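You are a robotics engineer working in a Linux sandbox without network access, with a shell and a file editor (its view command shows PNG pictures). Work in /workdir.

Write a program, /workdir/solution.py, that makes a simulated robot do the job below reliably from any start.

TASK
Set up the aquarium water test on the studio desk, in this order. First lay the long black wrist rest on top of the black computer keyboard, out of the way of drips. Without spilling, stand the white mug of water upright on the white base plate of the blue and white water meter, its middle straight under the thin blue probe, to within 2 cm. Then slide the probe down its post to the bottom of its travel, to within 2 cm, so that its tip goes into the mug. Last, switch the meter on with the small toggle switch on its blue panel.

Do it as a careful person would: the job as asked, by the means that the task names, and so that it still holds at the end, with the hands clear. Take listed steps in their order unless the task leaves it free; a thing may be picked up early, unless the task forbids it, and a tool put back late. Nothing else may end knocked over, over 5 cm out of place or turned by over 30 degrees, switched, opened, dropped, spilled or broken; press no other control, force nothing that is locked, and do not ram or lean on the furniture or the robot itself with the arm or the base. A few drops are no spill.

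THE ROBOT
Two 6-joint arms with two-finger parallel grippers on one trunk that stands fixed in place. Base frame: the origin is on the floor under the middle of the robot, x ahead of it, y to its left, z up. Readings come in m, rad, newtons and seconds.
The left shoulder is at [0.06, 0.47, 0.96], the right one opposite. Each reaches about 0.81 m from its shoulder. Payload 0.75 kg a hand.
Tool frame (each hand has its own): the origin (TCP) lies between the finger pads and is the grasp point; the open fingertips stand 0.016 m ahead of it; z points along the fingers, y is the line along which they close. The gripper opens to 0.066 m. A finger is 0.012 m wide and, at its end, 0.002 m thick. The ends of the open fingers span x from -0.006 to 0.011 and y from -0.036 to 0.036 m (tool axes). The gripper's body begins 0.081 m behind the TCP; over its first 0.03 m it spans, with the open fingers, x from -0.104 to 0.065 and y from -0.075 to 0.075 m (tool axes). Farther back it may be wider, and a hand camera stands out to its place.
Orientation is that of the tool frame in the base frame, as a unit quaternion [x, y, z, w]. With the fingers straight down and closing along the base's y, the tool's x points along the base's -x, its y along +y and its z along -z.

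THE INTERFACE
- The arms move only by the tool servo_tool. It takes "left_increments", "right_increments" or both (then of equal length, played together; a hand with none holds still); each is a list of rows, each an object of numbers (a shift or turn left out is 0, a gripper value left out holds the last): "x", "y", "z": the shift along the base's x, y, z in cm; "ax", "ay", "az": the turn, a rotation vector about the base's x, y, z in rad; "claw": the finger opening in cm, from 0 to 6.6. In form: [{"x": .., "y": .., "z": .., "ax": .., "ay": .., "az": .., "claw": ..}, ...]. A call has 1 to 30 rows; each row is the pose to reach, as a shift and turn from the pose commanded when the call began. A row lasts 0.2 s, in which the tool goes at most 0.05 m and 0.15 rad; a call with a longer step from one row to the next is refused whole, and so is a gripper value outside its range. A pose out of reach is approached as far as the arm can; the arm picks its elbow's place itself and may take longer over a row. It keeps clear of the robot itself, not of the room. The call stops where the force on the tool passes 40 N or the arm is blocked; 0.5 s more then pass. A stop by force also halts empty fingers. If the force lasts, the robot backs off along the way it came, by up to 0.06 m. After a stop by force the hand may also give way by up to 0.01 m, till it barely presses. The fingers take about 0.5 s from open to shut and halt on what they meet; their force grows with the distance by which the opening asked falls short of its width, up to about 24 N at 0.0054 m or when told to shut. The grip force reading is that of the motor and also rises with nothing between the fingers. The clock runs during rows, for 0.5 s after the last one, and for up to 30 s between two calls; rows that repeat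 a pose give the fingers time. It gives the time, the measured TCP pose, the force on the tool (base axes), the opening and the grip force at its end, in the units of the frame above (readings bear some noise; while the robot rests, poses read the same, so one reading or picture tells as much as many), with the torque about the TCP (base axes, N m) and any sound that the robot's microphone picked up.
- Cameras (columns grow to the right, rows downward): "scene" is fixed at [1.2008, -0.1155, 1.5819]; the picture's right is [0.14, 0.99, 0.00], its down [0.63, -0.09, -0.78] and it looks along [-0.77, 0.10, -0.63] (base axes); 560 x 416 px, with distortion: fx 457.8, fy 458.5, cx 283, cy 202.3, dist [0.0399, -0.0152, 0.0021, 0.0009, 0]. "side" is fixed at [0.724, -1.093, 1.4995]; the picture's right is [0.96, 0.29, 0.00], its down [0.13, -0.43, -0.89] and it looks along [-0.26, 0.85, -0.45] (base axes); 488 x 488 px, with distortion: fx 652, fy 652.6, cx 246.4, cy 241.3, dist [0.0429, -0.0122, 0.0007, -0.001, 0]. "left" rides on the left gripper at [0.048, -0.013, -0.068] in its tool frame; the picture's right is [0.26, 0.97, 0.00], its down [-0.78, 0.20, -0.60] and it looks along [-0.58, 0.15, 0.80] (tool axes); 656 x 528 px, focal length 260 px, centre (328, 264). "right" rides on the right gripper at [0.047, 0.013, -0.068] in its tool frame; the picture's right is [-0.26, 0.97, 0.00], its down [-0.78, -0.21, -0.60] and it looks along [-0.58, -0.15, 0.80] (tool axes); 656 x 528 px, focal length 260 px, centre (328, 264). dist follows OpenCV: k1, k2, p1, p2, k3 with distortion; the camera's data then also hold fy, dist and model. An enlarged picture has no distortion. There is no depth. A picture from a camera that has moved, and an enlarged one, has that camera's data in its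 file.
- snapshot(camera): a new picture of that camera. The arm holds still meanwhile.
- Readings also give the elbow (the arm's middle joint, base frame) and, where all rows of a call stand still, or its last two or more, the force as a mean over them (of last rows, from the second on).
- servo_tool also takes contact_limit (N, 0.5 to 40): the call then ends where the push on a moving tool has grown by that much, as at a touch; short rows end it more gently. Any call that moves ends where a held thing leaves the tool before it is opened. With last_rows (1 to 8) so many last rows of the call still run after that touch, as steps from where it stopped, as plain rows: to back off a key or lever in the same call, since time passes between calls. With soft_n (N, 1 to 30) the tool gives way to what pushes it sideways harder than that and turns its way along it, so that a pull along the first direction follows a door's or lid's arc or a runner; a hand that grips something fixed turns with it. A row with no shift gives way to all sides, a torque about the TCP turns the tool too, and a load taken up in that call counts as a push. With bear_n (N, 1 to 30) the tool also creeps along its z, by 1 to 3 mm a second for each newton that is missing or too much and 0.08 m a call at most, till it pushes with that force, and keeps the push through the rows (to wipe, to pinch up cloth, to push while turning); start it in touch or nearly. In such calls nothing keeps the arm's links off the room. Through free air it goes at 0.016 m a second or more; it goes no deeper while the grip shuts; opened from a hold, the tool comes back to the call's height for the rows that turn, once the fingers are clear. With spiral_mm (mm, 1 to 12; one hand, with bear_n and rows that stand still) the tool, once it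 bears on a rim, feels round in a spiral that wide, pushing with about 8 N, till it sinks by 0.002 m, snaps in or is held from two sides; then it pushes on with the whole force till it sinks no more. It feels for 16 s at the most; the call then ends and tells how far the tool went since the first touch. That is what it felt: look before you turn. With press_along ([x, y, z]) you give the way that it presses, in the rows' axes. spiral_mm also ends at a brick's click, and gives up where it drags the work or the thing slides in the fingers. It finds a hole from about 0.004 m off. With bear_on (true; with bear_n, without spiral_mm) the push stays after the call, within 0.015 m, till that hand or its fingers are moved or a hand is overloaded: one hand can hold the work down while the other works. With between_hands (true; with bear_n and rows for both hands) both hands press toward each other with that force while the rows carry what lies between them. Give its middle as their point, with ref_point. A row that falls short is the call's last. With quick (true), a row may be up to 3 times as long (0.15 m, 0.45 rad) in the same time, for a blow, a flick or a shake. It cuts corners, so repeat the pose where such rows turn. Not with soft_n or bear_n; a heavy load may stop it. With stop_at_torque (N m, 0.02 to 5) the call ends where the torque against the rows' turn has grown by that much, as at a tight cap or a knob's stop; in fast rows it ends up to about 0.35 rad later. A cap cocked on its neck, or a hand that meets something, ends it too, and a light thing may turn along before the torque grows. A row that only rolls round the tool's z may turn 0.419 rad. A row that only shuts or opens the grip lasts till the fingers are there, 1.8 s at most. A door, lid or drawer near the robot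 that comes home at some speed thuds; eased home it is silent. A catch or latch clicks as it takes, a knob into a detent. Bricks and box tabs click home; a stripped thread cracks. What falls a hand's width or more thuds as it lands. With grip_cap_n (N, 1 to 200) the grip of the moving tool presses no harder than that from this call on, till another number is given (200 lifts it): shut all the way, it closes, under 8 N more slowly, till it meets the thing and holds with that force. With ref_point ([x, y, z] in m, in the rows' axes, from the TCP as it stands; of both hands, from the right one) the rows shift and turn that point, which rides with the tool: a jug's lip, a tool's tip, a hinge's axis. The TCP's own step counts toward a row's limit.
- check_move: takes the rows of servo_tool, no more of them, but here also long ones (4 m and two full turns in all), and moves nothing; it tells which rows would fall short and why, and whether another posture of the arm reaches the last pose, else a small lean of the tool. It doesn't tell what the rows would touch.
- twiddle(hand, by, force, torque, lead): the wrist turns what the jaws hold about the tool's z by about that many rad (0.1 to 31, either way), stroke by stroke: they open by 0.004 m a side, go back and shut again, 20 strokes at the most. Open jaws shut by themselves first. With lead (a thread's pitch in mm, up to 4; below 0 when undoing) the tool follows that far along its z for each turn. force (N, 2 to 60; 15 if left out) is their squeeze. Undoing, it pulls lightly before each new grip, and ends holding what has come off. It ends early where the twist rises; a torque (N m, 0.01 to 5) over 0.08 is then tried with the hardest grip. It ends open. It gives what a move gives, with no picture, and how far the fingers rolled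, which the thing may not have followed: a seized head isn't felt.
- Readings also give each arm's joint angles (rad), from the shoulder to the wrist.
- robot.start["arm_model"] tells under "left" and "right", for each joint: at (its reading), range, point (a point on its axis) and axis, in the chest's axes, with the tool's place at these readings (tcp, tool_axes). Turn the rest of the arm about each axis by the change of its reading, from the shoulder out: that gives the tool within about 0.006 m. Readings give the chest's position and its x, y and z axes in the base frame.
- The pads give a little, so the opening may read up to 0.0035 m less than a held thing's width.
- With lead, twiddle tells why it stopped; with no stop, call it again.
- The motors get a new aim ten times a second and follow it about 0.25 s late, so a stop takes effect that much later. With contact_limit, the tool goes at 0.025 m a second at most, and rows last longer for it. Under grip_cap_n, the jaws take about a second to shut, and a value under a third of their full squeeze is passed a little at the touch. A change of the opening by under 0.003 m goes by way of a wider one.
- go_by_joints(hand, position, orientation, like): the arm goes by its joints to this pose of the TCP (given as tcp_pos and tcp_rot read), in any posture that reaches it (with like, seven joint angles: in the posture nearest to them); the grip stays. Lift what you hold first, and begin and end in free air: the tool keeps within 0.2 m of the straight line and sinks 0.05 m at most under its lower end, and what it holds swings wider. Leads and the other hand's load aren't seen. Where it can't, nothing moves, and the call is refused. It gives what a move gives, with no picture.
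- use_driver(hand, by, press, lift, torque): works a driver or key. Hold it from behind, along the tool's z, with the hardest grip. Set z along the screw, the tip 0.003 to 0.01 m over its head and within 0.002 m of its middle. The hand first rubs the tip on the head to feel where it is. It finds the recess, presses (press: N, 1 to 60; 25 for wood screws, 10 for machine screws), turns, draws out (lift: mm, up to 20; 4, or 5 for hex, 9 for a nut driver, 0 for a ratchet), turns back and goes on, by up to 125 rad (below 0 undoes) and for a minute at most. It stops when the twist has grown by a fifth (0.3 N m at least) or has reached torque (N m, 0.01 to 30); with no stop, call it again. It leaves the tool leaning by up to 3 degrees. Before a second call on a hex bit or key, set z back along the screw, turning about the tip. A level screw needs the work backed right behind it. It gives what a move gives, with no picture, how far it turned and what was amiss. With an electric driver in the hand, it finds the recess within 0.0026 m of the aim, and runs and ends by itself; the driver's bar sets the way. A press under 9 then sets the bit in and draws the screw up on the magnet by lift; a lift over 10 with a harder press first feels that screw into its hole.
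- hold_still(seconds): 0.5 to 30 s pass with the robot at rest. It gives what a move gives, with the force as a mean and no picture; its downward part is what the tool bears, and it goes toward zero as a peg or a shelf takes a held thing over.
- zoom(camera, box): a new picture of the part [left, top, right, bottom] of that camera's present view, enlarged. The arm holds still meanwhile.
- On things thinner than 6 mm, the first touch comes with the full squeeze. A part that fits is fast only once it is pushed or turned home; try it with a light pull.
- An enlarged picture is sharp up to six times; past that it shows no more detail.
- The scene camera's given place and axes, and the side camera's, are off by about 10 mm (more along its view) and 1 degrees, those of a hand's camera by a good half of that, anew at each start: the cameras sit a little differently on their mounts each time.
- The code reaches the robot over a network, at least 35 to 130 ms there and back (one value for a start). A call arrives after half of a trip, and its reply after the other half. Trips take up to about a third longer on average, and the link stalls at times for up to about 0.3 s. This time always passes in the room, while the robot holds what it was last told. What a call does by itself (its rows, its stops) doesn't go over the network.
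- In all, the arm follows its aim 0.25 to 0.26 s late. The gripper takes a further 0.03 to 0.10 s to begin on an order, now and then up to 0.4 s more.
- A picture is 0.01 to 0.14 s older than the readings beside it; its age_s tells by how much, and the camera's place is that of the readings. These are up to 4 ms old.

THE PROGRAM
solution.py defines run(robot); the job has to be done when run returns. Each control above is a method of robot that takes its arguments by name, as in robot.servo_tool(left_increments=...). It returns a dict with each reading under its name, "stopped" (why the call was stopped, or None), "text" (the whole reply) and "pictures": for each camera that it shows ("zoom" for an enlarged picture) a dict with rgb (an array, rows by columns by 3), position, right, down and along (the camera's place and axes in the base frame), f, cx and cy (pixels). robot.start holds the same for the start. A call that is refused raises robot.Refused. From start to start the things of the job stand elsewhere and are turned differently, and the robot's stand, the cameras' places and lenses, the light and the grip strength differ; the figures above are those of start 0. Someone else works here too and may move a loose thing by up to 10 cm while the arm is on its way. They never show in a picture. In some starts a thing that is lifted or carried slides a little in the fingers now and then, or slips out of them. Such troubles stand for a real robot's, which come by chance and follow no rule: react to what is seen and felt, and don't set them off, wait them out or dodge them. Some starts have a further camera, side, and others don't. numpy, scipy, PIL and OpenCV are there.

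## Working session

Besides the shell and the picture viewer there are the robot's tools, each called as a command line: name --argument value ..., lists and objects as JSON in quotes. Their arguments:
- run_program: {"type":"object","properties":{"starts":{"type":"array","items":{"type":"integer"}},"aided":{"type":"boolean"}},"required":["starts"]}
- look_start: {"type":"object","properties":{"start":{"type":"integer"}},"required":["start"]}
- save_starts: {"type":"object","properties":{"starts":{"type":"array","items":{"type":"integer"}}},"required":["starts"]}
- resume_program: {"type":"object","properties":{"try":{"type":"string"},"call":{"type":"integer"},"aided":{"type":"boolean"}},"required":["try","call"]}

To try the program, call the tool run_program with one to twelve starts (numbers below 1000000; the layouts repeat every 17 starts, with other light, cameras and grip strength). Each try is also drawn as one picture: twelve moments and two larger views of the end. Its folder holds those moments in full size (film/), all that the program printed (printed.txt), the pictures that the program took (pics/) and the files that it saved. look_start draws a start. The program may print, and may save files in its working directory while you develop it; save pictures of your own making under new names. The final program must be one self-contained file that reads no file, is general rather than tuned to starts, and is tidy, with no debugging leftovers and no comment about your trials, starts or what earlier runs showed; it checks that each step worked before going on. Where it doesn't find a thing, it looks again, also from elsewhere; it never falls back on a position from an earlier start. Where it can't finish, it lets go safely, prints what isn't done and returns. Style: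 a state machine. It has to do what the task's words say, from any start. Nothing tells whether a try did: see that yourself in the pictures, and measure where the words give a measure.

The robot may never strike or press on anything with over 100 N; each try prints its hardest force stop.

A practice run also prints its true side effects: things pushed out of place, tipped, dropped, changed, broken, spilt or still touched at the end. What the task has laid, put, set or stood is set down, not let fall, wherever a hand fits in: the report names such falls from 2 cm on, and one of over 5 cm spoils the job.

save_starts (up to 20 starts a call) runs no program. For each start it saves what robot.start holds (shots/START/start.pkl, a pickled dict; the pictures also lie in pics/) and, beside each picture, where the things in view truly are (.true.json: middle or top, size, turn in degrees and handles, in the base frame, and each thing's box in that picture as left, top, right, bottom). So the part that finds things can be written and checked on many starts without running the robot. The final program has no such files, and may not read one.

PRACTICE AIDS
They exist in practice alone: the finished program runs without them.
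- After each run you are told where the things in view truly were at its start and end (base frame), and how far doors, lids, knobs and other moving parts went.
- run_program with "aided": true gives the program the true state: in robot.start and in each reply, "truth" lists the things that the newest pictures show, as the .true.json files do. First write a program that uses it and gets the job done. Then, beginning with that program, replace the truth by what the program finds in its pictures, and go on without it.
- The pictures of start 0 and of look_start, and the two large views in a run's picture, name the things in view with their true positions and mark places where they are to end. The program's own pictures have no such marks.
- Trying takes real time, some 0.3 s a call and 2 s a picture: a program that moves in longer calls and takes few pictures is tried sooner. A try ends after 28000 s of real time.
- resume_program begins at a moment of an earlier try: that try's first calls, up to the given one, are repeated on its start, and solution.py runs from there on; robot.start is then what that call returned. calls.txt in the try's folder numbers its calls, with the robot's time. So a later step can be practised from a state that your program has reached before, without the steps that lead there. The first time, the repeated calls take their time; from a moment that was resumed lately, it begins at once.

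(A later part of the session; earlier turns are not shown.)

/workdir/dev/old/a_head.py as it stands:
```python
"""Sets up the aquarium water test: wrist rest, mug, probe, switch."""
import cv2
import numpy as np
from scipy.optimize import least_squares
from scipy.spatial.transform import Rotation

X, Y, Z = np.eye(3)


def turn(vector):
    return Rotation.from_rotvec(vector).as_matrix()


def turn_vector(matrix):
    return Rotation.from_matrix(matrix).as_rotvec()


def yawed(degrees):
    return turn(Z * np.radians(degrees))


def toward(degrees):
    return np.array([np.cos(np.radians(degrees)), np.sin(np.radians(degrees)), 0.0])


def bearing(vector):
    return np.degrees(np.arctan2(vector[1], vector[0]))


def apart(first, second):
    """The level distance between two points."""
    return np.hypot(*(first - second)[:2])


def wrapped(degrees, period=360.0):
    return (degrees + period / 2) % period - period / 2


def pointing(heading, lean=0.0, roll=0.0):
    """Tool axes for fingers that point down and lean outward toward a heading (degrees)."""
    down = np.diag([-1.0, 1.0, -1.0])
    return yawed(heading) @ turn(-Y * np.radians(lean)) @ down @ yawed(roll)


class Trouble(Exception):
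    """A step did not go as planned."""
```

View /workdir/dev/m1.png

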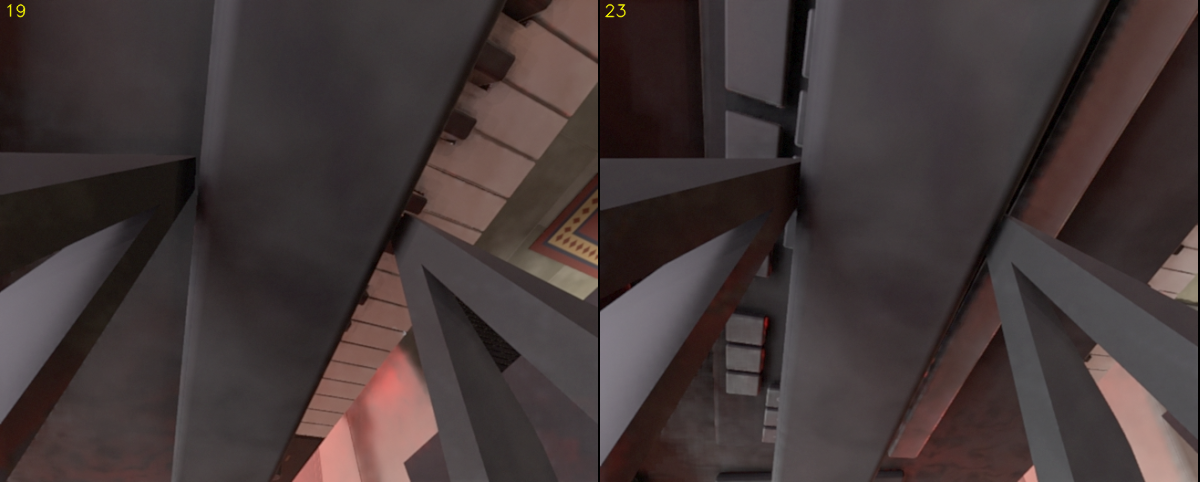

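```bash
cd /workdir; wc -l src/*.py dev/rec.py dev/exp_*.py; cat src/a_head.py src/b_arm.py
```

```text
   57 src/a_head.py
  168 src/b_arm.py
  274 src/c_view.py
  192 src/d_things.py
  410 src/e_job.py
   33 dev/rec.py
   18 dev/exp_arm.py
   20 dev/exp_mug.py
   18 dev/exp_rest.py
 1190 total
"""Sets up the aquarium water test: wrist rest, mug, probe, switch."""
import contextlib
import copy
import itertools
from collections import Counter

import cv2
import numpy as np
from scipy.optimize import least_squares
from scipy.spatial.transform import Rotation

X, Y, Z = np.eye(3)
OPEN, EMPTY = 0.066, 0.002


def turn(vector):
    return Rotation.from_rotvec(vector).as_matrix()


def turn_vector(matrix):
    return Rotation.from_matrix(matrix).as_rotvec()


def yawed(degrees):
    return turn(Z * np.radians(degrees))


def toward(degrees):
    return np.array([np.cos(np.radians(degrees)), np.sin(np.radians(degrees)), 0.0])


def bearing(vector):
    return np.degrees(np.arctan2(vector[1], vector[0]))


def apart(first, second):
    """The level distance between two points."""
    return np.hypot(*(first - second)[:2])


def wrapped(degrees, period=360.0):
    return (degrees + period / 2) % period - period / 2


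def pointing(heading, lean=0.0, roll=0.0):
    """Tool axes for fingers that point down and lean outward toward a heading (degrees)."""
    down = np.diag([-1.0, 1.0, -1.0])
    return yawed(heading) @ turn(-Y * np.radians(lean)) @ down @ yawed(roll)


class Trouble(Exception):
    """A step did not go as planned."""


def require(holds, otherwise):
    if not holds:
        raise Trouble(otherwise)

# ---------------------------------------------------------------- arms

class Arm:
    """Moves one arm by its readings and makes up for the dead band of its joints."""

    JOINTS = [0, 1, 3, 4, 5, 6]
    DEAD_BAND = np.array([0.003, 0.018, 0.007, 0.003, 0.004, 0.003])
    ROW_TIME = 0.2

    def __init__(self, robot, side):
        self.robot, self.side = robot, side
        model = robot.start["arm_model"][side]
        chest = np.array(robot.start["chest position"])
        chest_axes = np.array(robot.start["chest axes"]).T
        self.home = np.array(model["at"])[self.JOINTS]
        self.range = np.array(model["range"])[self.JOINTS]
        self.points = np.array(model["point"])[self.JOINTS] @ chest_axes.T + chest
        self.axes = np.array(model["axis"])[self.JOINTS] @ chest_axes.T
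        self.home_pos = chest_axes @ model["tcp"] + chest
        self.home_rot = turn(turn_vector(chest_axes @ np.array(model["tool_axes"]).T))
        self.slack = np.zeros(6)
        self.read(robot.start)

    def read(self, reply):
        self.pos = np.array(reply[self.side + "_tcp_pos"])
        self.rot = Rotation.from_quat(reply[self.side + "_tcp_rot"]).as_matrix()
        self.joints = np.array(reply[self.side + "_joint angles"])[self.JOINTS]
        self.width = reply[self.side + "_gripper_width"]

    def forward(self, joints):
        """The tool's position, axes and Jacobian at these joint angles."""
        rot, shift, points, axes = np.eye(3), np.zeros(3), [], []
        for point, axis, step in zip(self.points, self.axes, turn(self.axes * (joints - self.home)[:, None])):
            points.append(rot @ point + shift)
            axes.append(rot @ axis)
            shift = shift + rot @ (point - step @ point)
            rot = rot @ step
        pos = rot @ self.home_pos + shift
        return pos, rot @ self.home_rot, np.vstack([np.cross(axes, pos - np.array(points)).T, np.transpose(axes)])

    def solve(self, pos, rot, seed):
        """Joint angles near the seed for a pose, or None if it is out of reach."""
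        joints = np.array(seed, float)
        for _ in range(60):
            at, axes, jacobian = self.forward(joints)
            miss = np.r_[pos - at, turn_vector(rot @ axes.T)]
            if np.abs(miss).max() < 2e-5:
                inside = (joints > self.range[:, 0] + 0.03) & (joints < self.range[:, 1] - 0.03)
                return joints if inside.all() and joints[2] > 0.3 else None
            step = np.linalg.solve(jacobian.T @ jacobian + 1e-6 * np.eye(6), jacobian.T @ miss)
            joints += step / max(1.0, np.abs(step).max() / 0.3)
        return None

    def posture(self, pos, rot):
        """Joint angles for a pose with the elbow up and the wrist bent down, or None."""
        hand = self.solve(pos, rot, self.home)
        if hand is not None and hand[4] > 0:
            return hand
        for roll in (-2.0, 2.0, -1.0, 1.0):
            hand = self.solve(pos, rot, np.r_[self.home[0], 0.4, 1.5, 0.0, 1.2, roll])
            if hand is not None and hand[4] > 0:
                return hand
        return None

    def comfortable(self, pos, rot):
        """The tool's axes, leaned outward no more than is needed to keep the elbow bent at this place."""
        across = toward(bearing(pos - self.points[0]) - 90)
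        for lean in range(0, 41, 2):
            leaned = turn(across * np.radians(lean)) @ rot
            joints = self.posture(pos, leaned)
            if joints is not None and joints[2] > 0.6:
                return leaned
        return rot

    def reachable(self, pos, rot):
        """The position, drawn toward the shoulder by up to 2 cm if the elbow would be too straight there."""
        for shift in np.arange(0, 0.021, 0.004):
            drawn = pos + shift * toward(bearing(self.points[0] - pos))
            joints = self.posture(drawn, rot)
            if joints is not None and joints[2] > 0.45:
                break
        return drawn

    def line(self, pos, rot=None, speed=0.12, claw=None):
        """Goes straight to a pose, starting and ending gently."""
        start, start_rot, _ = self.forward(self.joints)
        shift = pos - self.pos
        twist = np.zeros(3) if rot is None else turn_vector(rot @ self.rot.T)
        time = max(np.linalg.norm(shift), 0.25 * np.linalg.norm(twist)) / speed
        path = [self.joints]
        for share in self.eased(time):
            path.append(self.solve(start + share * shift, turn(share * twist) @ start_rot, path[-1]))
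            if path[-1] is None:
                raise Trouble(f"the {self.side} hand cannot reach {np.round(pos, 3)}")
        self.play(path[1:], claw)

    def swing(self, pos, rot):
        """Goes to a pose joint by joint, for large turns of the wrist in free air."""
        goal = self.posture(pos, rot)
        if goal is None:
            raise Trouble(f"the {self.side} hand cannot reach {np.round(pos, 3)}")
        way = goal - self.joints
        time = max(np.abs(way).max() / 0.5, np.linalg.norm(pos - self.pos) / 0.15)
        self.play([self.joints + share * way for share in self.eased(time)], OPEN)

    def settle(self, pos, rot, within=0.001, speed=0.12, claw=None):
        """Like line, and then corrects what is left."""
        for _ in range(3):
            self.line(pos, rot, speed, claw)
            if np.linalg.norm(pos - self.pos) < within:
                break

    def lower(self, floor):
        """Lowers what the hand holds until it stands on something, at most to the height of floor."""
        while self.pos[2] > floor + 0.002:
            before = self.pos[2]
            self.line(self.pos - Z * min(0.007, before - floor + 0.002), speed=0.03)
            if before - self.pos[2] < 0.002:
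                break

    def withdraw(self, distance=0.05):
        """Draws the hand back along its fingers."""
        pos = self.pos - distance * self.rot[:, 2]
        self.line(pos, self.comfortable(pos, self.rot), speed=0.06)

    def eased(self, time):
        rows = max(2, int(np.ceil(time / self.ROW_TIME)) + 1)
        share = np.arange(1, rows + 1) / rows
        return share - 0.7 * np.sin(2 * np.pi * share) / (2 * np.pi)

    def play(self, path, claw):
        """Follows a path of joint angles, each joint aimed ahead by its dead band."""
        start, held, slack = self.joints, self.joints, self.slack
        aims = [start + slack]
        for joints in path:
            moves = np.abs(joints - held) > 0.0012
            slack = np.where(moves, np.sign(joints - held) * self.DEAD_BAND, slack)
            held = np.where(moves, joints, held)
            aims.append(joints + slack)
        poses = [self.forward(aims[0])[:2]]
        for before, aim in zip(aims, aims[1:]):
            pos, rot, _ = self.forward(aim)
            parts = int(max(np.linalg.norm(pos - poses[-1][0]) / 0.045,
                            np.linalg.norm(turn_vector(rot @ poses[-1][1].T)) / 0.135)) + 1
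            poses += [self.forward(before + (aim - before) * (k + 1) / parts)[:2] for k in range(parts)]
        poses.append(poses[-1])
        for first in range(0, len(poses) - 1, 30):
            pos, rot = poses[first]
            rows = [dict(zip(("x", "y", "z", "ax", "ay", "az"),
                             np.r_[100 * (p - pos), turn_vector(r @ rot.T)].tolist()))
                    for p, r in poses[first + 1:first + 31]]
            self.send(rows, claw)
        followed = (self.joints - start) * np.sign(slack) > 0.002
        self.slack = np.where(followed, slack, np.clip(aims[-1] - self.joints, -self.DEAD_BAND, self.DEAD_BAND))

    def send(self, rows, claw):
        if claw is not None:
            rows = [dict(row, claw=round(100 * claw, 3)) for row in rows]
        reply = self.robot.servo_tool(**{self.side + "_increments": rows})
        self.read(reply)
        if reply["stopped"]:
            self.slack = np.zeros(6)
            raise Trouble(f"the {self.side} hand was stopped ({reply['stopped']})")

    def grip(self, width):
        """Sets the opening of the fingers and waits for them."""
        self.send([{"x": 0.0}] * 5, width)
```

```bash
cd /workdir; cat src/e_job.py
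```

```text
# ---------------------------------------------------------------- the job

class Hold:
    """A thing in a hand."""

    def __init__(self, arm, seen):
        self.arm, self.seen, self.pos, self.rot = arm, seen, arm.pos, arm.rot
        self.haven = None

    def pose(self, origin, yaw):
        """The hand's position and axes that put the thing there, upright."""
        change = yawed(yaw) @ self.seen.rot.T
        return origin + change @ (self.pos - self.seen.origin), change @ self.rot

    def now(self):
        """Where the thing is if it has kept its place in the hand."""
        change = self.arm.rot @ self.rot.T
        return Sighting(self.arm.pos + change @ (self.seen.origin - self.pos),
                        self.seen.yaw + np.degrees(turn_vector(change)[2]), self.seen.tilt)


class Job:
    """The state machine: each state is a method that acts, checks and returns the next state."""

    STEPS = ("laying the wrist rest on the keyboard", "standing the mug under the probe",
             "lowering the probe", "switching the meter on")
    VISITS = 8

    LEFT_VIEWS = [((0.36, 0.34, 1.13), 0), ((0.47, 0.33, 1.13), 0), ((0.41, 0.22, 1.16), 0), ((0.41, 0.46, 1.16), 0)]
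    RIGHT_VIEWS = [((0.31, -0.15, 1.12), 10), ((0.39, -0.24, 1.15), 0), ((0.41, -0.33, 1.16), 0), ((0.38, -0.02, 1.15), 20)]
    FINGERTIP = np.array([0.008, 0.0, 0.018])
    STAGE, SEAT = np.array([-0.118, 0.075, 0.0]), np.array([-0.04, 0.04, 0.0])

    def __init__(self, robot):
        self.robot = robot
        self.left, self.right = Arm(robot, "left"), Arm(robot, "right")
        self.left_eye, self.right_eye = Eye(self.left), Eye(self.right)
        self.visits, self.done = Counter(), 0
        self.rest = self.keyboard = self.meter = self.mug = self.overview = self.drop = self.hold = None
        self.floor, self.desk = 0.0, np.inf

    def run(self):
        state = self.find_rest
        while state:
            self.visits[state] += 1
            if self.visits[state] > self.VISITS:
                state = self.finish
            try:
                state = state()
            except (Trouble, self.robot.Refused) as trouble:
                print(f"{state.__name__}: {trouble}")
                state = self.recover

    def recover(self):
        self.let_go()
        return self.find_meter if self.done else self.find_rest

    def finish(self):
        self.let_go()
        with contextlib.suppress(Trouble, self.robot.Refused):
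            self.park(self.right if self.done else self.left)
        print("Not done: " + "; ".join(self.STEPS[self.done:]) if self.STEPS[self.done:] else "The job is done.")

    def let_go(self):
        """Sets down what the working hand holds, opens it and draws it back."""
        arm = self.right if self.done else self.left
        with contextlib.suppress(Trouble, self.robot.Refused):
            if self.hold:
                arm.grip(0)
                if arm.width > EMPTY:
                    if self.hold.haven is not None:
                        arm.line(self.hold.haven, speed=0.04)
                    arm.lower(self.floor)
        self.hold = None
        with contextlib.suppress(Trouble, self.robot.Refused):
            if arm.width > EMPTY:
                arm.grip(np.clip(arm.width + 0.02, 0.03, OPEN))
            if arm.pos[2] < DESK + 0.3:
                arm.withdraw()

    def park(self, arm):
        self.rise(arm)
        pos, heading = ((0.33, 0.47, 1.13), 20) if arm is self.left else self.RIGHT_VIEWS[0]
        arm.swing(np.array(pos), self.survey_axes(arm, heading))

    def rise(self, arm):
        """Takes a low hand up and toward its shoulder, clear of all that stands on the desk."""
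        height = DESK + (0.2 if arm is self.left else 0.32)
        if arm.pos[2] < height:
            pos = np.r_[arm.pos[:2] + 0.04 * toward(bearing(arm.points[0] - arm.pos))[:2], height]
            arm.line(pos, arm.comfortable(pos, arm.rot))

    def survey_axes(self, arm, heading):
        return pointing(heading) if arm is self.left else pointing(heading, 35, 180)

    def survey(self, eye, state, first):
        """Views of the desk from above; each visit of a state begins at another one."""
        views = self.LEFT_VIEWS if eye.arm is self.left else self.RIGHT_VIEWS
        self.rise(eye.arm)
        for index in range(len(views)):
            pos, heading = views[(first + self.visits[state] - 1 + index) % len(views)]
            eye.arm.swing(np.array(pos), self.survey_axes(eye.arm, heading))
            yield eye.look()

    # the wrist rest

    def find_rest(self):
        for view in self.survey(self.left_eye, self.find_rest, 0):
            self.rest = scan(view, WristRest, Sighting((0.46, 0.33, DESK), 90), 0.28, 60)
            if self.rest.score > 0.17:
                break
        else:
            raise Trouble("the wrist rest does not show")
        if self.visits[self.free_rest] < self.visits[self.grasp_rest]:
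            missed = self.visits[self.grasp_rest] > self.visits[self.lay_rest]
            if (0.0 if missed else 0.05) < self.keyboard.local(self.rest.origin)[1] < 0.125:
                return self.free_rest
        return self.find_keyboard

    def free_rest(self):
        """Draws a wrist rest that may lean on the keyboard's edge down onto the desk."""
        arm, pos = self.left, self.rest.origin + Z * 0.14
        arm.swing(pos, arm.comfortable(pos, pointing(self.rest.yaw - 90)))
        rest = scan(self.left_eye.look(), WristRest, self.rest, 0.05, 10)
        require(rest.score > 0.1, "the wrist rest is not where it was")
        for across, height in ((-0.06, 0.06), (-0.06, 0.026), (-0.03, 0.023), (0.0, 0.01), (0.025, 0.007)):
            pos = np.r_[rest.at(Y * across)[:2], min(self.desk, DESK) + height + self.FINGERTIP[2]]
            arm.line(pos, arm.comfortable(pos, pointing(rest.yaw - 90)), 0.04)
        arm.withdraw()
        return self.find_rest

    def find_keyboard(self):
        for view in self.survey(self.left_eye, self.find_keyboard, 1):
            rest = scan(view, WristRest, self.rest, 0.04, 6)
            keyboard = scan(view.without(WristRest, rest), Keyboard, Sighting((0.55, 0.33, DESK), 90), 0.24, 40)
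            if keyboard.score > 0.14:
                break
        else:
            raise Trouble("the keyboard does not show")
        pos = keyboard.origin + [-0.03, -0.03, 0.19]
        self.left.swing(pos, self.left.comfortable(pos, pointing(keyboard.yaw, -10)))
        view = self.left_eye.look()
        self.overview = view.without(WristRest, scan(view, WristRest, self.rest, 0.04, 6))
        self.keyboard = scan(self.overview, Keyboard, keyboard, 0.05, 8)
        require(self.keyboard.score > 0.16, "the keyboard is not where it was")
        return self.grasp_rest

    def grasp_rest(self):
        arm, rest = self.left, self.rest
        for height in (0.14, 0.075, 0.045):
            pos = rest.origin + Z * height
            arm.settle(pos, arm.comfortable(pos, rest.axes(rest.yaw, -10)), within=height / 40, claw=OPEN)
            view = self.left_eye.look()
            if height > 0.1:
                rest = fit(view, WristRest, scan(view, WristRest, rest, 0.05, 10))
            else:
                rest = fit(view, WristRest, rest, (6, 4, 3), 0.03, 0.005)
            require(rest.score > 0.7, "the wrist rest is not where it was")
        self.keyboard.tilt = rest.tilt
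        self.keyboard = Keyboard.find(self.overview, self.keyboard, 0.05, 8)
        # Close to the keyboard, the far finger draws the wrist rest away from it on the way down.
        draw = 0.007 if -0.14 < rest.local(self.keyboard.origin)[1] < -0.08 else 0.0
        arm.line(rest.at([0, 0.001, 0.029]), speed=0.04)
        arm.line(rest.at([0, 0.001 + draw, 0.021]), speed=0.03)
        rest = fit(self.left_eye.look(), WristRest, rest, (18, 12, 6, 4, 3), 0.02, 0.003)
        require(rest.score > 0.6 and rest.local(arm.pos)[2] < 0.028, "the fingers are not around the wrist rest")
        arm.grip(0)
        require(0.052 < arm.width < 0.064, "the fingers missed the wrist rest")
        self.desk = min(self.desk, rest.origin[2])
        self.floor = arm.pos[2] - rest.origin[2] + self.desk
        self.hold = Hold(arm, Sighting(rest.at(Y * rest.local(arm.pos)[1]), rest.yaw, rest.tilt))
        return self.lay_rest

    def lay_rest(self):
        arm, hold, keyboard = self.left, self.hold, self.keyboard

        def go(origin, yaw, height, speed):
            pos, rot = hold.pose(np.r_[origin[:2], self.desk + height], yaw)
            arm.line(arm.reachable(pos, rot), rot, speed)
            require(arm.width > 0.05, "the wrist rest slipped out")

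        go(hold.seen.origin, hold.seen.yaw, 0.044, 0.06)
        for _ in range(3):
            go(keyboard.origin, keyboard.yaw, 0.042, 0.08)
            view = self.left_eye.look().without(WristRest, hold.now())
            near, anywhere = (scan(view, Keyboard, keyboard, *ranges) for ranges in ((0.025, 4), (0.12, 20)))
            if anywhere.score < max(0.14, near.score + 0.03):
                break
            keyboard = anywhere
        go(keyboard.origin, keyboard.yaw, Keyboard.KEYS + 0.004, 0.04)
        self.rest, self.keyboard, self.hold = hold.now(), keyboard, None
        self.rest.origin[2] = self.desk + Keyboard.KEYS
        arm.grip(OPEN)
        arm.withdraw(0.04)
        return self.check_rest

    def check_rest(self):
        pos = self.rest.origin + [-0.03, -0.04, 0.19]
        self.left.line(pos, self.left.comfortable(pos, self.rest.axes(self.rest.yaw, -10)))
        view = self.left_eye.look()
        rest = scan(view, WristRest, self.rest, 0.05, 10)
        keyboard = self.keyboard = Keyboard.find(view.without(WristRest, rest), self.keyboard, 0.12, 14)
        along, across, _ = np.abs(keyboard.local(rest.origin))
        require(fit(view, WristRest, rest).score > 0.6 and keyboard.score > 0.15,
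                "the wrist rest and the keyboard do not show")
        require(along < 0.08 and across < 0.035 and abs(rest.yaw - keyboard.yaw) < 12,
                "the wrist rest is not squarely on the keyboard")
        self.park(self.left)
        self.done = 1
        return self.find_meter

    # the meter and the mug

    def find_meter(self):
        for view in self.survey(self.right_eye, self.find_meter, 1):
            meter = scan(view, Meter, Sighting((0.54, -0.25, DESK + Meter.PLATE), 0), 0.22, 40)
            self.meter = fit(view, Meter, meter, (12, 8, 5, 3, 2))
            if meter.score > 0.12 and self.meter.score > 0.45:
                return (self.check_mug, self.check_probe, self.check_switch)[self.done - 1]
        raise Trouble("the meter does not show")

    def watch_meter(self, local, heading, lean=35, claw=OPEN):
        """Takes the hand to a place beside the meter and finds the meter anew from there."""
        self.right.line(self.meter.at(local), self.meter.axes(self.meter.yaw + heading, lean, 180), claw=claw)
        view = self.right_eye.look()
        meter = max((fit(view, Meter, guess, (12, 8, 5, 3, 2), 0.03, 0.005)
                     for guess in (self.meter, scan(view, Meter, self.meter, 0.03, 4))), key=lambda seen: seen.count)
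        require(meter.score > 0.45, "the meter is not where it was")
        self.meter = meter
        return view

    def check_mug(self):
        view = self.watch_meter(((-0.08, 0.05, 0.3), (-0.1, 0.07, 0.24))[self.visits[self.check_mug] % 2], -25)
        meter = self.meter
        rim = scan(view, Mug, Sighting(meter.origin, self.mug.yaw if self.mug else 0, meter.tilt), 0.08)
        mug = fit(view, Mug, rim, (5, 3, 2), 0.003, 0.002)
        if not (self.mug and rim.score > 0.22 and mug.score > 0.4 and Meter.bears(meter.local(mug.origin))):
            return self.find_mug
        self.mug = mug
        miss = apart(mug.origin, meter.origin)
        if max(miss, apart(mug.at(Mug.MIDDLE), meter.origin)) > 0.014 and self.visits[self.slide_mug] < 4:
            if np.linalg.norm(self.plan_push()[1]) > 0.003:
                return self.slide_mug
        if miss > 0.05:
            return self.grasp_mug
        require(miss < 0.019, "the mug cannot be pushed under the probe")
        self.done = 2
        return self.check_probe

    def find_mug(self):
        for view in self.survey(self.right_eye, self.find_mug, 0):
            rim = scan(view, Mug, Sighting((0.45, -0.12, DESK), 0, self.meter.tilt), 0.3)
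            if rim.score > 0.25:
                self.mug = fit(view, Mug, rim, (4, 3, 2), 0.01, 0.005)
                require(not Meter.bears(self.meter.local(self.mug.origin)), "the mug is on the plate already")
                return self.grasp_mug
        raise Trouble("the mug does not show")

    def plan_grip(self):
        """The hand's heading at the mug, and the turn that brings the mug's handle clear of the meter."""
        arm, mug, plans = self.right, self.mug, []
        for heading in range(-40, 61, 5):
            joints = arm.solve(Mug.grip(mug, heading), mug.axes(heading, 25, 180), arm.joints)
            if abs(wrapped(mug.yaw - heading - 90)) > 45 and joints is not None and abs(joints[5]) < 2.9:
                for last in range(-35, 11, 5):
                    change = self.meter.yaw + last - heading
                    cost = 10 * Meter.handle_clash(mug.yaw + change - self.meter.yaw) + abs(heading - 15) + last
                    plans.append((cost, heading, change))
        require(plans, "the mug is out of reach")
        return min(plans)[1:]

    def watch_mug(self, guess):
        """The mug in a new close view, standing as it was guessed or else leaning."""
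        view = self.right_eye.look()
        mug = Mug.follow(view, guess)
        if mug.score < 0.6:
            mug = Mug.follow(view, Mug.leaning(guess, self.meter), lean_spread=0.1)
        require(mug.score > 0.6, "the mug is not where it was")
        return mug

    def grasp_mug(self):
        arm, mug = self.right, self.mug
        heading = min(15, bearing(mug.origin - arm.points[0]) - 10)
        rot = arm.comfortable(mug.origin + Z * 0.24, mug.axes(heading, 12, 180))
        arm.line(mug.origin + Z * 0.31 - rot @ self.right_eye.mount.place, rot)
        view = self.right_eye.look()
        rim = scan(view, Mug, mug, 0.05)
        mug = fit(view, Mug, rim, (5, 3, 2), 0.01, 0.005)
        require(rim.score > 0.25 and mug.score > 0.4, "the mug is not where it was")
        mug.yaw = Mug.handle(view, mug)
        self.mug = mug
        heading, self.change = self.plan_grip()
        for height, claw in ((0.052, OPEN), (0.0, 0.04)):
            rot = mug.axes(heading, 25, 180)
            arm.settle(Mug.grip(mug, heading) + Z * height, rot, within=0.004, speed=0.06, claw=claw)
            mug = self.watch_mug(mug)
        arm.settle(Mug.grip(mug, heading), rot, within=0.002, speed=0.04, claw=0.016)
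        arm.grip(0)
        require(EMPTY < arm.width < 0.014, "the fingers missed the mug's wall")
        self.floor = arm.pos[2] - Meter.PLATE
        self.hold = Hold(arm, self.watch_mug(mug))
        return self.carry_mug

    def carry_mug(self):
        arm, hold = self.right, self.hold
        start, yaw = self.meter.local(hold.seen.origin), hold.seen.yaw + self.change
        desk = hold.seen.origin[2]

        def go(local, yaw, height, speed=0.06):
            arm.settle(*hold.pose(np.r_[self.meter.at(local)[:2], desk + height], yaw), 0.005, speed)
            self.mug = hold.now()
            require(arm.width > EMPTY, "the mug slipped out")

        def watch():
            """Looks how the mug hangs in the fingers, and whether the meter is still in its place."""
            view = self.right_eye.look()
            mug = Mug.follow(view, hold.now(), lean_spread=0.04)
            require(mug.score > 0.45 and hold.now().origin[2] - mug.origin[2] < 0.01, "the mug slides in the fingers")
            meter = fit(view.without(Mug, mug), Meter, self.meter, (18, 12, 8, 5, 3, 2), 0.01, 0.003)
            require(meter.score > 0.3, "the meter is not where it was")
            self.meter = meter

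        go(start, hold.seen.yaw, 0.022, 0.04)
        if start[0] > self.STAGE[0] + 0.01:
            go([self.STAGE[0], start[1], 0], hold.seen.yaw, 0.022)
        go(self.STAGE, yaw, 0.03)
        require(Meter.handle_clash(yaw - self.meter.yaw) < 8, "the mug needs another grip to turn its handle")
        watch()
        # Astride the edge of the plate the mug would tip, so trouble on this leg takes it back first.
        hold.haven = arm.pos + Z * 0.01
        go(self.SEAT, yaw, 0.03)
        hold.haven = None
        watch()
        arm.line(arm.pos - Z * 0.012, speed=0.03)
        arm.lower(self.floor)
        self.mug, self.hold = hold.now(), None
        arm.grip(0.03)
        arm.withdraw()
        return self.check_mug

    def plan_push(self):
        """The hand's heading behind the mug, and the shift toward the probe that two fingertips can give it."""
        mug = self.mug
        way = (self.meter.origin - mug.at(Mug.MIDDLE / 2)) * [1, 1, 0]
        wanted = wrapped(bearing(way) - self.meter.yaw)
        course = toward(self.meter.yaw + np.clip(wanted, -75, 0))
        return self.meter.yaw + np.clip(wanted, -50, -25), course * max(0.0, way @ course)

    def slide_mug(self):
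        """Pushes the mug under the probe with both fingertips, low on its wall."""
        arm, mug = self.right, self.mug
        heading, shift = self.plan_push()
        rot, back = self.meter.axes(heading, 35, 180), -toward(heading)
        touch = 0.0335 * back + Z * 0.02 - pointing(heading, 35, 180) @ self.FINGERTIP
        for height in (0.11, 0.06):
            arm.line(mug.origin + touch + 0.022 * back + Z * height, rot, claw=0.04)
            mug = Mug.follow(self.right_eye.look(), mug, 0.008)
            require(mug.score > 0.45, "the mug is not where it was")
        arm.line(mug.origin + touch + 0.018 * back, rot, speed=0.08)
        for share in (0.0, 0.6, 0.85, 1.0):
            arm.line(mug.origin + touch + share * shift, rot, speed=0.03)
        arm.withdraw()
        return self.check_mug

    # the probe and the switch

    def check_probe(self):
        self.drop = Meter.drop(self.watch_meter((-0.08, -0.1, 0.3), 0), self.meter)
        if self.drop < Meter.TRAVEL - 0.012:
            return self.lower_probe
        self.done = 3
        return self.check_switch

    def lower_probe(self):
        arm, drop = self.right, max(0.0, self.drop)
        self.watch_meter((-0.05, 0.005, 0.31), -10)
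        knob, rot = self.meter.at(Meter.KNOB - Z * drop), self.meter.axes(self.meter.yaw - 10, 35, 180)
        arm.line(knob - 0.04 * rot[:, 2], rot, claw=0.04)
        arm.settle(knob, rot, within=0.0015, speed=0.05)
        arm.grip(0)
        require(0.01 < arm.width < 0.022, "the fingers missed the probe's knob")
        arm.line(arm.pos - Z * (Meter.TRAVEL - drop + 0.008), rot, speed=0.04)
        arm.grip(0.04)
        arm.withdraw(0.1)
        return self.check_probe

    def check_switch(self):
        view = self.watch_meter((-0.055, -0.1, 0.15), 0, 30)
        if not Meter.is_on(view, self.meter):
            return self.flip_switch
        self.done = 4
        return self.finish

    def flip_switch(self):
        """Comes down well before the lever and pushes it over with the edge of the shut fingers."""
        arm = self.right
        behind = Meter.PIVOT - pointing(0, 27, 180) @ self.FINGERTIP
        self.watch_meter(behind + [-0.035, 0, 0.05], 0, 27, claw=0.003)
        self.watch_meter(behind + [-0.035, 0, 0.016], 0, 27, claw=0.003)
        rot = self.meter.axes(self.meter.yaw, 27, 180)
        arm.settle(self.meter.at(behind + [-0.025, 0, 0.014]), rot, within=0.0015, speed=0.04)
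        arm.line(self.meter.at(behind + [0.006, 0, 0.014]), rot, speed=0.03)
        arm.line(self.meter.at(behind + [-0.025, 0, 0.03]), rot, speed=0.05)
        return self.check_switch


def run(robot):
    Job(robot).run()
```

```bash
cd /workdir; cat src/c_view.py
```

```text
# ---------------------------------------------------------------- pictures

def sample(image, pixels):
    """The image's values at pixels of any shape; zero outside it."""
    grid = np.clip(pixels, -9, 9999).astype(np.float32).reshape(-1, pixels.shape[-2], 2)
    return cv2.remap(image, grid, None, cv2.INTER_LINEAR).reshape(pixels.shape[:-1] + image.shape[2:])


def blurred(image, sigma):
    return cv2.GaussianBlur(image, (0, 0), sigma)


def edge_field(grey, soft):
    """Edge strength below 1 in each pixel, as a vector at twice the gradient's angle."""
    down, right = np.gradient(grey)
    size = np.hypot(down, right) + 1e-6
    return np.dstack([right ** 2 - down ** 2, 2 * right * down]) / (size * (size + soft))[..., None]


def doubled(normals):
    return np.stack([normals[..., 0] ** 2 - normals[..., 1] ** 2, 2 * normals[..., 0] * normals[..., 1]], -1)


def peaks(profiles, offsets):
    """Where each row of profiles is highest, and how high; the height is zero at a row's end."""
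    rows, best = np.arange(len(profiles)), profiles.argmax(1)
    inner = np.clip(best, 1, len(offsets) - 2)
    before, top, after = (profiles[rows, inner + k] for k in (-1, 0, 1))
    between = np.clip((before - after) / np.minimum(2 * (before - 2 * top + after), -1e-9), -1, 1)
    return offsets[inner] + between * (offsets[1] - offsets[0]), top * (best == inner)


class Lens:
    """A pinhole camera at a place."""

    def __init__(self, place, axes, focal, centre):
        self.place, self.axes, self.focal, self.centre = place, axes, focal, centre

    def project(self, points):
        local = (points - self.place) @ self.axes
        return local[..., :2] / np.maximum(local[..., 2:], 1e-3) * self.focal + self.centre

    def normals(self, points, tangents):
        """In the picture, the directions to the left of lines through these points."""
        along = self.project(points + 1e-4 * tangents) - self.project(points)
        return along[..., ::-1] * [1, -1] / (np.linalg.norm(along, axis=-1, keepdims=True) + 1e-12)

    def moved(self, pivot, rot, shift=0.0):
        return Lens(pivot + rot @ (self.place - pivot) + shift, rot @ self.axes, self.focal, self.centre)


class View:
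    """A hand camera's picture, with the hand's pose as it was read."""

    def __init__(self, rgb, lens, hand):
        self.lens, self.hand = lens, hand
        colour = blurred(rgb.astype(np.float32), 0.7) + 10
        self.grey = np.log(colour.mean(2))
        self.soft = blurred(colour.mean(2), 2.4)
        self.blue = np.log(colour[..., 2] / colour[..., 0])
        self.clear = np.zeros(self.grey.shape, np.float32)
        self.clear[3:-3, 3:-3] = 1

    def tilted(self, tilt):
        return self.lens.moved(self.hand, turn(tilt))

    def without(self, thing, seen):
        """This view with a thing hidden."""
        view = copy.copy(self)
        view.clear = self.clear.copy()
        view.hide(self.tilted(seen.tilt).project(seen.at(thing.HULL)))
        return view

    def hide(self, pixels):
        hull = cv2.convexHull(np.clip(pixels, -5000, 5000).astype(np.int32))
        cv2.fillConvexPoly(self.clear, hull, 0)
        cv2.polylines(self.clear, [hull], True, 0, 7)


class Eye:
    """A hand's camera; it learns how it sits on its mount from where it sees the open fingers."""

    CORNERS = 1e-3 * np.array([[7.9, -0.2, 18.3], [-2.1, -0.1, 16.1], [-24.1, 6.0, -45.0], [1.7, 1.7, -1.0],
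                               [-16.9, 6.8, -52.0], [9.0, 6.0, -40.0], [17.3, 5.5, -34.0], [18.2, 24.8, -35.0]])
    EDGES = [(1, 2), (0, 6), (3, 4), (3, 5), (0, 7)]
    ROOT = 1e-3 * np.array([[x, y, z] for y in (6, 45) for x, z in ((20, -39), (27, -45), (20, -60), (-20, -85))])

    def __init__(self, arm):
        self.arm = arm
        picture = arm.robot.start["pictures"][arm.side]
        axes = turn(turn_vector(np.array([picture["right"], picture["down"], picture["along"]]).T))
        self.given = Lens((picture["position"] - arm.pos) @ arm.rot, arm.rot.T @ axes,
                          picture["f"], np.array([picture["cx"], picture["cy"]]))
        self.mount, self.fields = self.given, []
        self.view(picture)

    def look(self):
        return self.view(self.arm.robot.snapshot(camera=self.arm.side)["pictures"][self.arm.side])

    def view(self, picture):
        arm = self.arm
        view = View(picture["rgb"], None, arm.pos)
        if arm.width > OPEN - 0.001 and len(self.fields) < 5:
            self.fields.append(edge_field(view.grey, 0.1))
            self.calibrate(np.mean(self.fields, 0))
        view.lens = self.mount.moved(np.zeros(3), arm.rot, arm.pos)
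        for part in self.fingers(self.CORNERS, arm.width) + self.fingers(self.ROOT, arm.width):
            view.hide(self.mount.project(part))
        return view

    @staticmethod
    def fingers(points, width):
        return [(points + Y * width / 2) * [1, side, 1] for side in (-1, 1)]

    def calibrate(self, field):
        ends = np.array([[finger[a], finger[b]] for finger in self.fingers(self.CORNERS, OPEN)
                         for a, b in self.EDGES])
        points = np.concatenate([np.linspace(a, b, 14)[2:-2] for a, b in ends])
        tangents = np.repeat(ends[:, 1] - ends[:, 0], 10, 0)

        def lens(error):
            return self.given.moved(self.given.place, turn(error[3:]), error[:3])

        error = np.zeros(6)
        for step, count, blur in ((0.002, 12, 3.5), (0.0008, 4, 1.5)):
            shifts = error[:3] + step * (np.indices([2 * count + 1] * 3).reshape(3, -1, 1).T - count)[0][:, None]
            seen = sample(blurred(field, blur), self.given.project(points - shifts))
            match = (seen * doubled(lens(error).normals(points, tangents))).sum((1, 2))
            error[:3] = shifts[match.argmax(), 0]
        field = blurred(field, 0.7)
        for reach in (7, 4, 3):
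            pixels, normals = lens(error).project(points), lens(error).normals(points, tangents)
            offsets = np.arange(-reach, reach + 0.1, 0.5)
            seen = sample(field, pixels[:, None] + normals[:, None] * offsets[:, None])
            found, strength = peaks((seen * doubled(normals)[:, None]).sum(2), offsets)

            def misses(error):
                off = ((lens(error).project(points) - pixels) * normals).sum(1) - found
                return np.r_[off * (strength > 0.08), error[:3] / 0.02, error[3:] / 0.015]

            error = least_squares(misses, error, loss="cauchy", f_scale=reach / 4, x_scale=1e-3).x
        self.mount = lens(error)


class Plan:
    """A view laid flat on a level plane, in turned axes, to score every place of a thing at once."""

    def __init__(self, view, lens, centre, yaw, half, step):
        self.step = step
        ticks = np.arange(-half, half + step / 2, step)
        self.points = centre + np.stack(np.meshgrid(ticks, ticks, [0.0], indexing="ij"), -1)[:, :, 0] @ yawed(yaw).T
        self.pixels = lens.project(self.points)
        self.clear = cv2.erode((sample(view.clear, self.pixels) > 0.99).astype(np.float32), np.ones((3, 3)))

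    def edges(self, grey, soft):
        """How strongly edges run along x (above 0) or along y (below 0), and how strong any edge is."""
        field = edge_field(sample(grey, self.pixels), soft)
        return field[..., 0], np.hypot(field[..., 0], field[..., 1])

    def mean(self, image, xs, ys, unseen=0.0):
        """For every place, the image's mean over a box beside it; what is hidden leans to unseen."""
        size = [int(round((high - low) / self.step)) // 2 * 2 + 1 for low, high in (ys, xs)]
        shift = np.float32([[1, 0, -np.mean(ys) / self.step], [0, 1, -np.mean(xs) / self.step]])
        both = np.dstack([image * self.clear, self.clear]).astype(np.float32)
        both = cv2.warpAffine(cv2.blur(both, size, borderType=cv2.BORDER_CONSTANT), shift, image.shape[::-1])
        return (both[..., 0] + 0.15 * unseen) / (both[..., 1] + 0.15)

    def spread(self, image, x, y):
        """The highest value within x and y of every place."""
        return cv2.dilate(image, np.ones([2 * int(round(reach / self.step)) + 1 for reach in (x, y)]))


class Sighting:
    """Where a thing stands by the hand's readings, the tilt of the hand that the picture showed, and its own lean."""

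    def __init__(self, origin, yaw, tilt=(0.0, 0.0, 0.0), lean=(0.0, 0.0, 0.0), score=0.0, count=0):
        self.origin, self.yaw = np.array(origin, float), yaw
        self.tilt, self.lean = np.array(tilt, float), np.array(lean, float)
        self.score, self.count = score, count

    @property
    def rot(self):
        return turn(self.lean) @ yawed(self.yaw)

    def at(self, local):
        return self.origin + np.asarray(local) @ self.rot.T

    def local(self, points):
        return (points - self.origin) @ self.rot

    def axes(self, heading, lean, roll=0.0):
        """The tool's axes, as they must read for the fingers to truly point that way."""
        return turn(-self.tilt) @ turn(self.lean) @ pointing(heading, lean, roll)


def scan(view, thing, guess, radius, yaw_range=0.0):
    """The best place and yaw for a thing within a radius and a range of yaws around a guess."""
    above, lens = guess.origin + Z * thing.FACE, view.tilted(guess.tilt)
    blur = 0.4 * thing.STEP * lens.focal / np.linalg.norm(above - lens.place)
    grey, blue = blurred(view.grey, blur), blurred(view.blue, blur)
    best = Sighting(guess.origin, guess.yaw, guess.tilt, score=-np.inf)
    for yaw in guess.yaw + np.arange(-yaw_range, yaw_range + 1, 2.0):
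        plan = Plan(view, lens, above, yaw, radius + thing.EXTENT, thing.STEP)
        score = np.where(np.linalg.norm(plan.points - above, axis=2) < radius, thing.score(plan, grey, blue), -9)
        index = np.unravel_index(score.argmax(), score.shape)
        if score[index] > best.score:
            best = Sighting(plan.points[index] - Z * thing.FACE, yaw, guess.tilt, score=score[index])
    return best


def stroke(start, end, count, kind):
    """Points of a straight edge; its kind says what there is more of on its left."""
    points = np.linspace(start, end, count + 2)[1:-1]
    return points, np.tile(np.subtract(end, start), (count, 1)), np.full(count, kind)


def frame(xs, ys, z, count, kind):
    corners = [(xs[0], ys[0], z), (xs[1], ys[0], z), (xs[1], ys[1], z), (xs[0], ys[1], z)]
    return [stroke(corners[k - 1], corners[k], count, kind) for k in range(4)]


def rod(eye, foot, radius, heights, count, kind):
    """The two sides of an upright rod."""
    beside = np.cross(Z, eye - foot)
    beside *= radius / np.linalg.norm(beside)
    low, high = foot + Z * heights[0], foot + Z * heights[1]
    return [stroke(high - beside, low - beside, count, kind), stroke(low + beside, high + beside, count, kind)]


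LIGHT, DARK, BLUE, SHADING, ANY = range(5)


def fit(view, thing, guess, reaches=(9, 6, 4, 3), tilt_spread=0.05, height_spread=0.01, lean_spread=1e-4):
    """Refines a sighting on the thing's edges; its score is the share of them that were found."""
    face = Z * thing.FACE
    start = np.r_[guess.at(face), np.radians(guess.yaw), guess.tilt[:2], guess.lean[:2]]
    spread = np.array([0.04, 0.04, height_spread, 0.2, tilt_spread, tilt_spread, lean_spread, lean_spread])

    def placed(state):
        tilt, lean = np.r_[state[4:6], 0.0], np.r_[state[6:], 0.0]
        return Sighting(state[:3] - turn(lean) @ face, np.degrees(state[3]), tilt, lean)

    state = start
    for reach in reaches:
        seen = placed(state)
        lens = view.tilted(seen.tilt)
        points, tangents, kinds = map(np.concatenate, zip(*thing.outline(seen.local(lens.place))))
        pixels = lens.project(seen.at(points))
        normals = lens.normals(seen.at(points), tangents @ seen.rot.T)
        offsets = np.arange(-reach - 1, reach + 1.1, 0.5)
        across = pixels[:, None] + normals[:, None] * offsets[:, None]
        clear = sample(view.clear, across).min(1) > 0.99
        band = across + np.array([-1.5, 0, 1.5])[:, None, None, None] * (normals[:, None, ::-1] * [1, -1])
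        grey, blue, soft = (sample(image, band).mean(0) for image in (view.grey, view.blue, view.soft))
        grey, blue, soft = np.gradient([grey, blue, 2 * soft / (soft[:, -1:] + 1)], 0.5, axis=2)
        found, strength = peaks(np.choose(kinds[:, None], [grey, -grey, blue, soft, np.abs(grey)]), offsets)
        weight = clear * np.clip(strength / 0.02 - 0.5, 0, 1)

        def gaps(state):
            seen = placed(state)
            return ((view.tilted(seen.tilt).project(seen.at(points)) - pixels) * normals).sum(1) - found

        def misses(state):
            scale = max(0.6, reach / 5)
            off = gaps(state) / scale
            return np.r_[weight * np.sign(off) * np.sqrt(np.log1p(off ** 2)), (state - start) / spread]

        state = least_squares(misses, state, x_scale=spread, max_nfev=20).x
    seen = placed(state)
    seen.count = int(np.sum((weight > 0.3) & (np.abs(gaps(state)) < 1.2)))
    seen.score = seen.count / max(18, clear.sum())
    return seen
```

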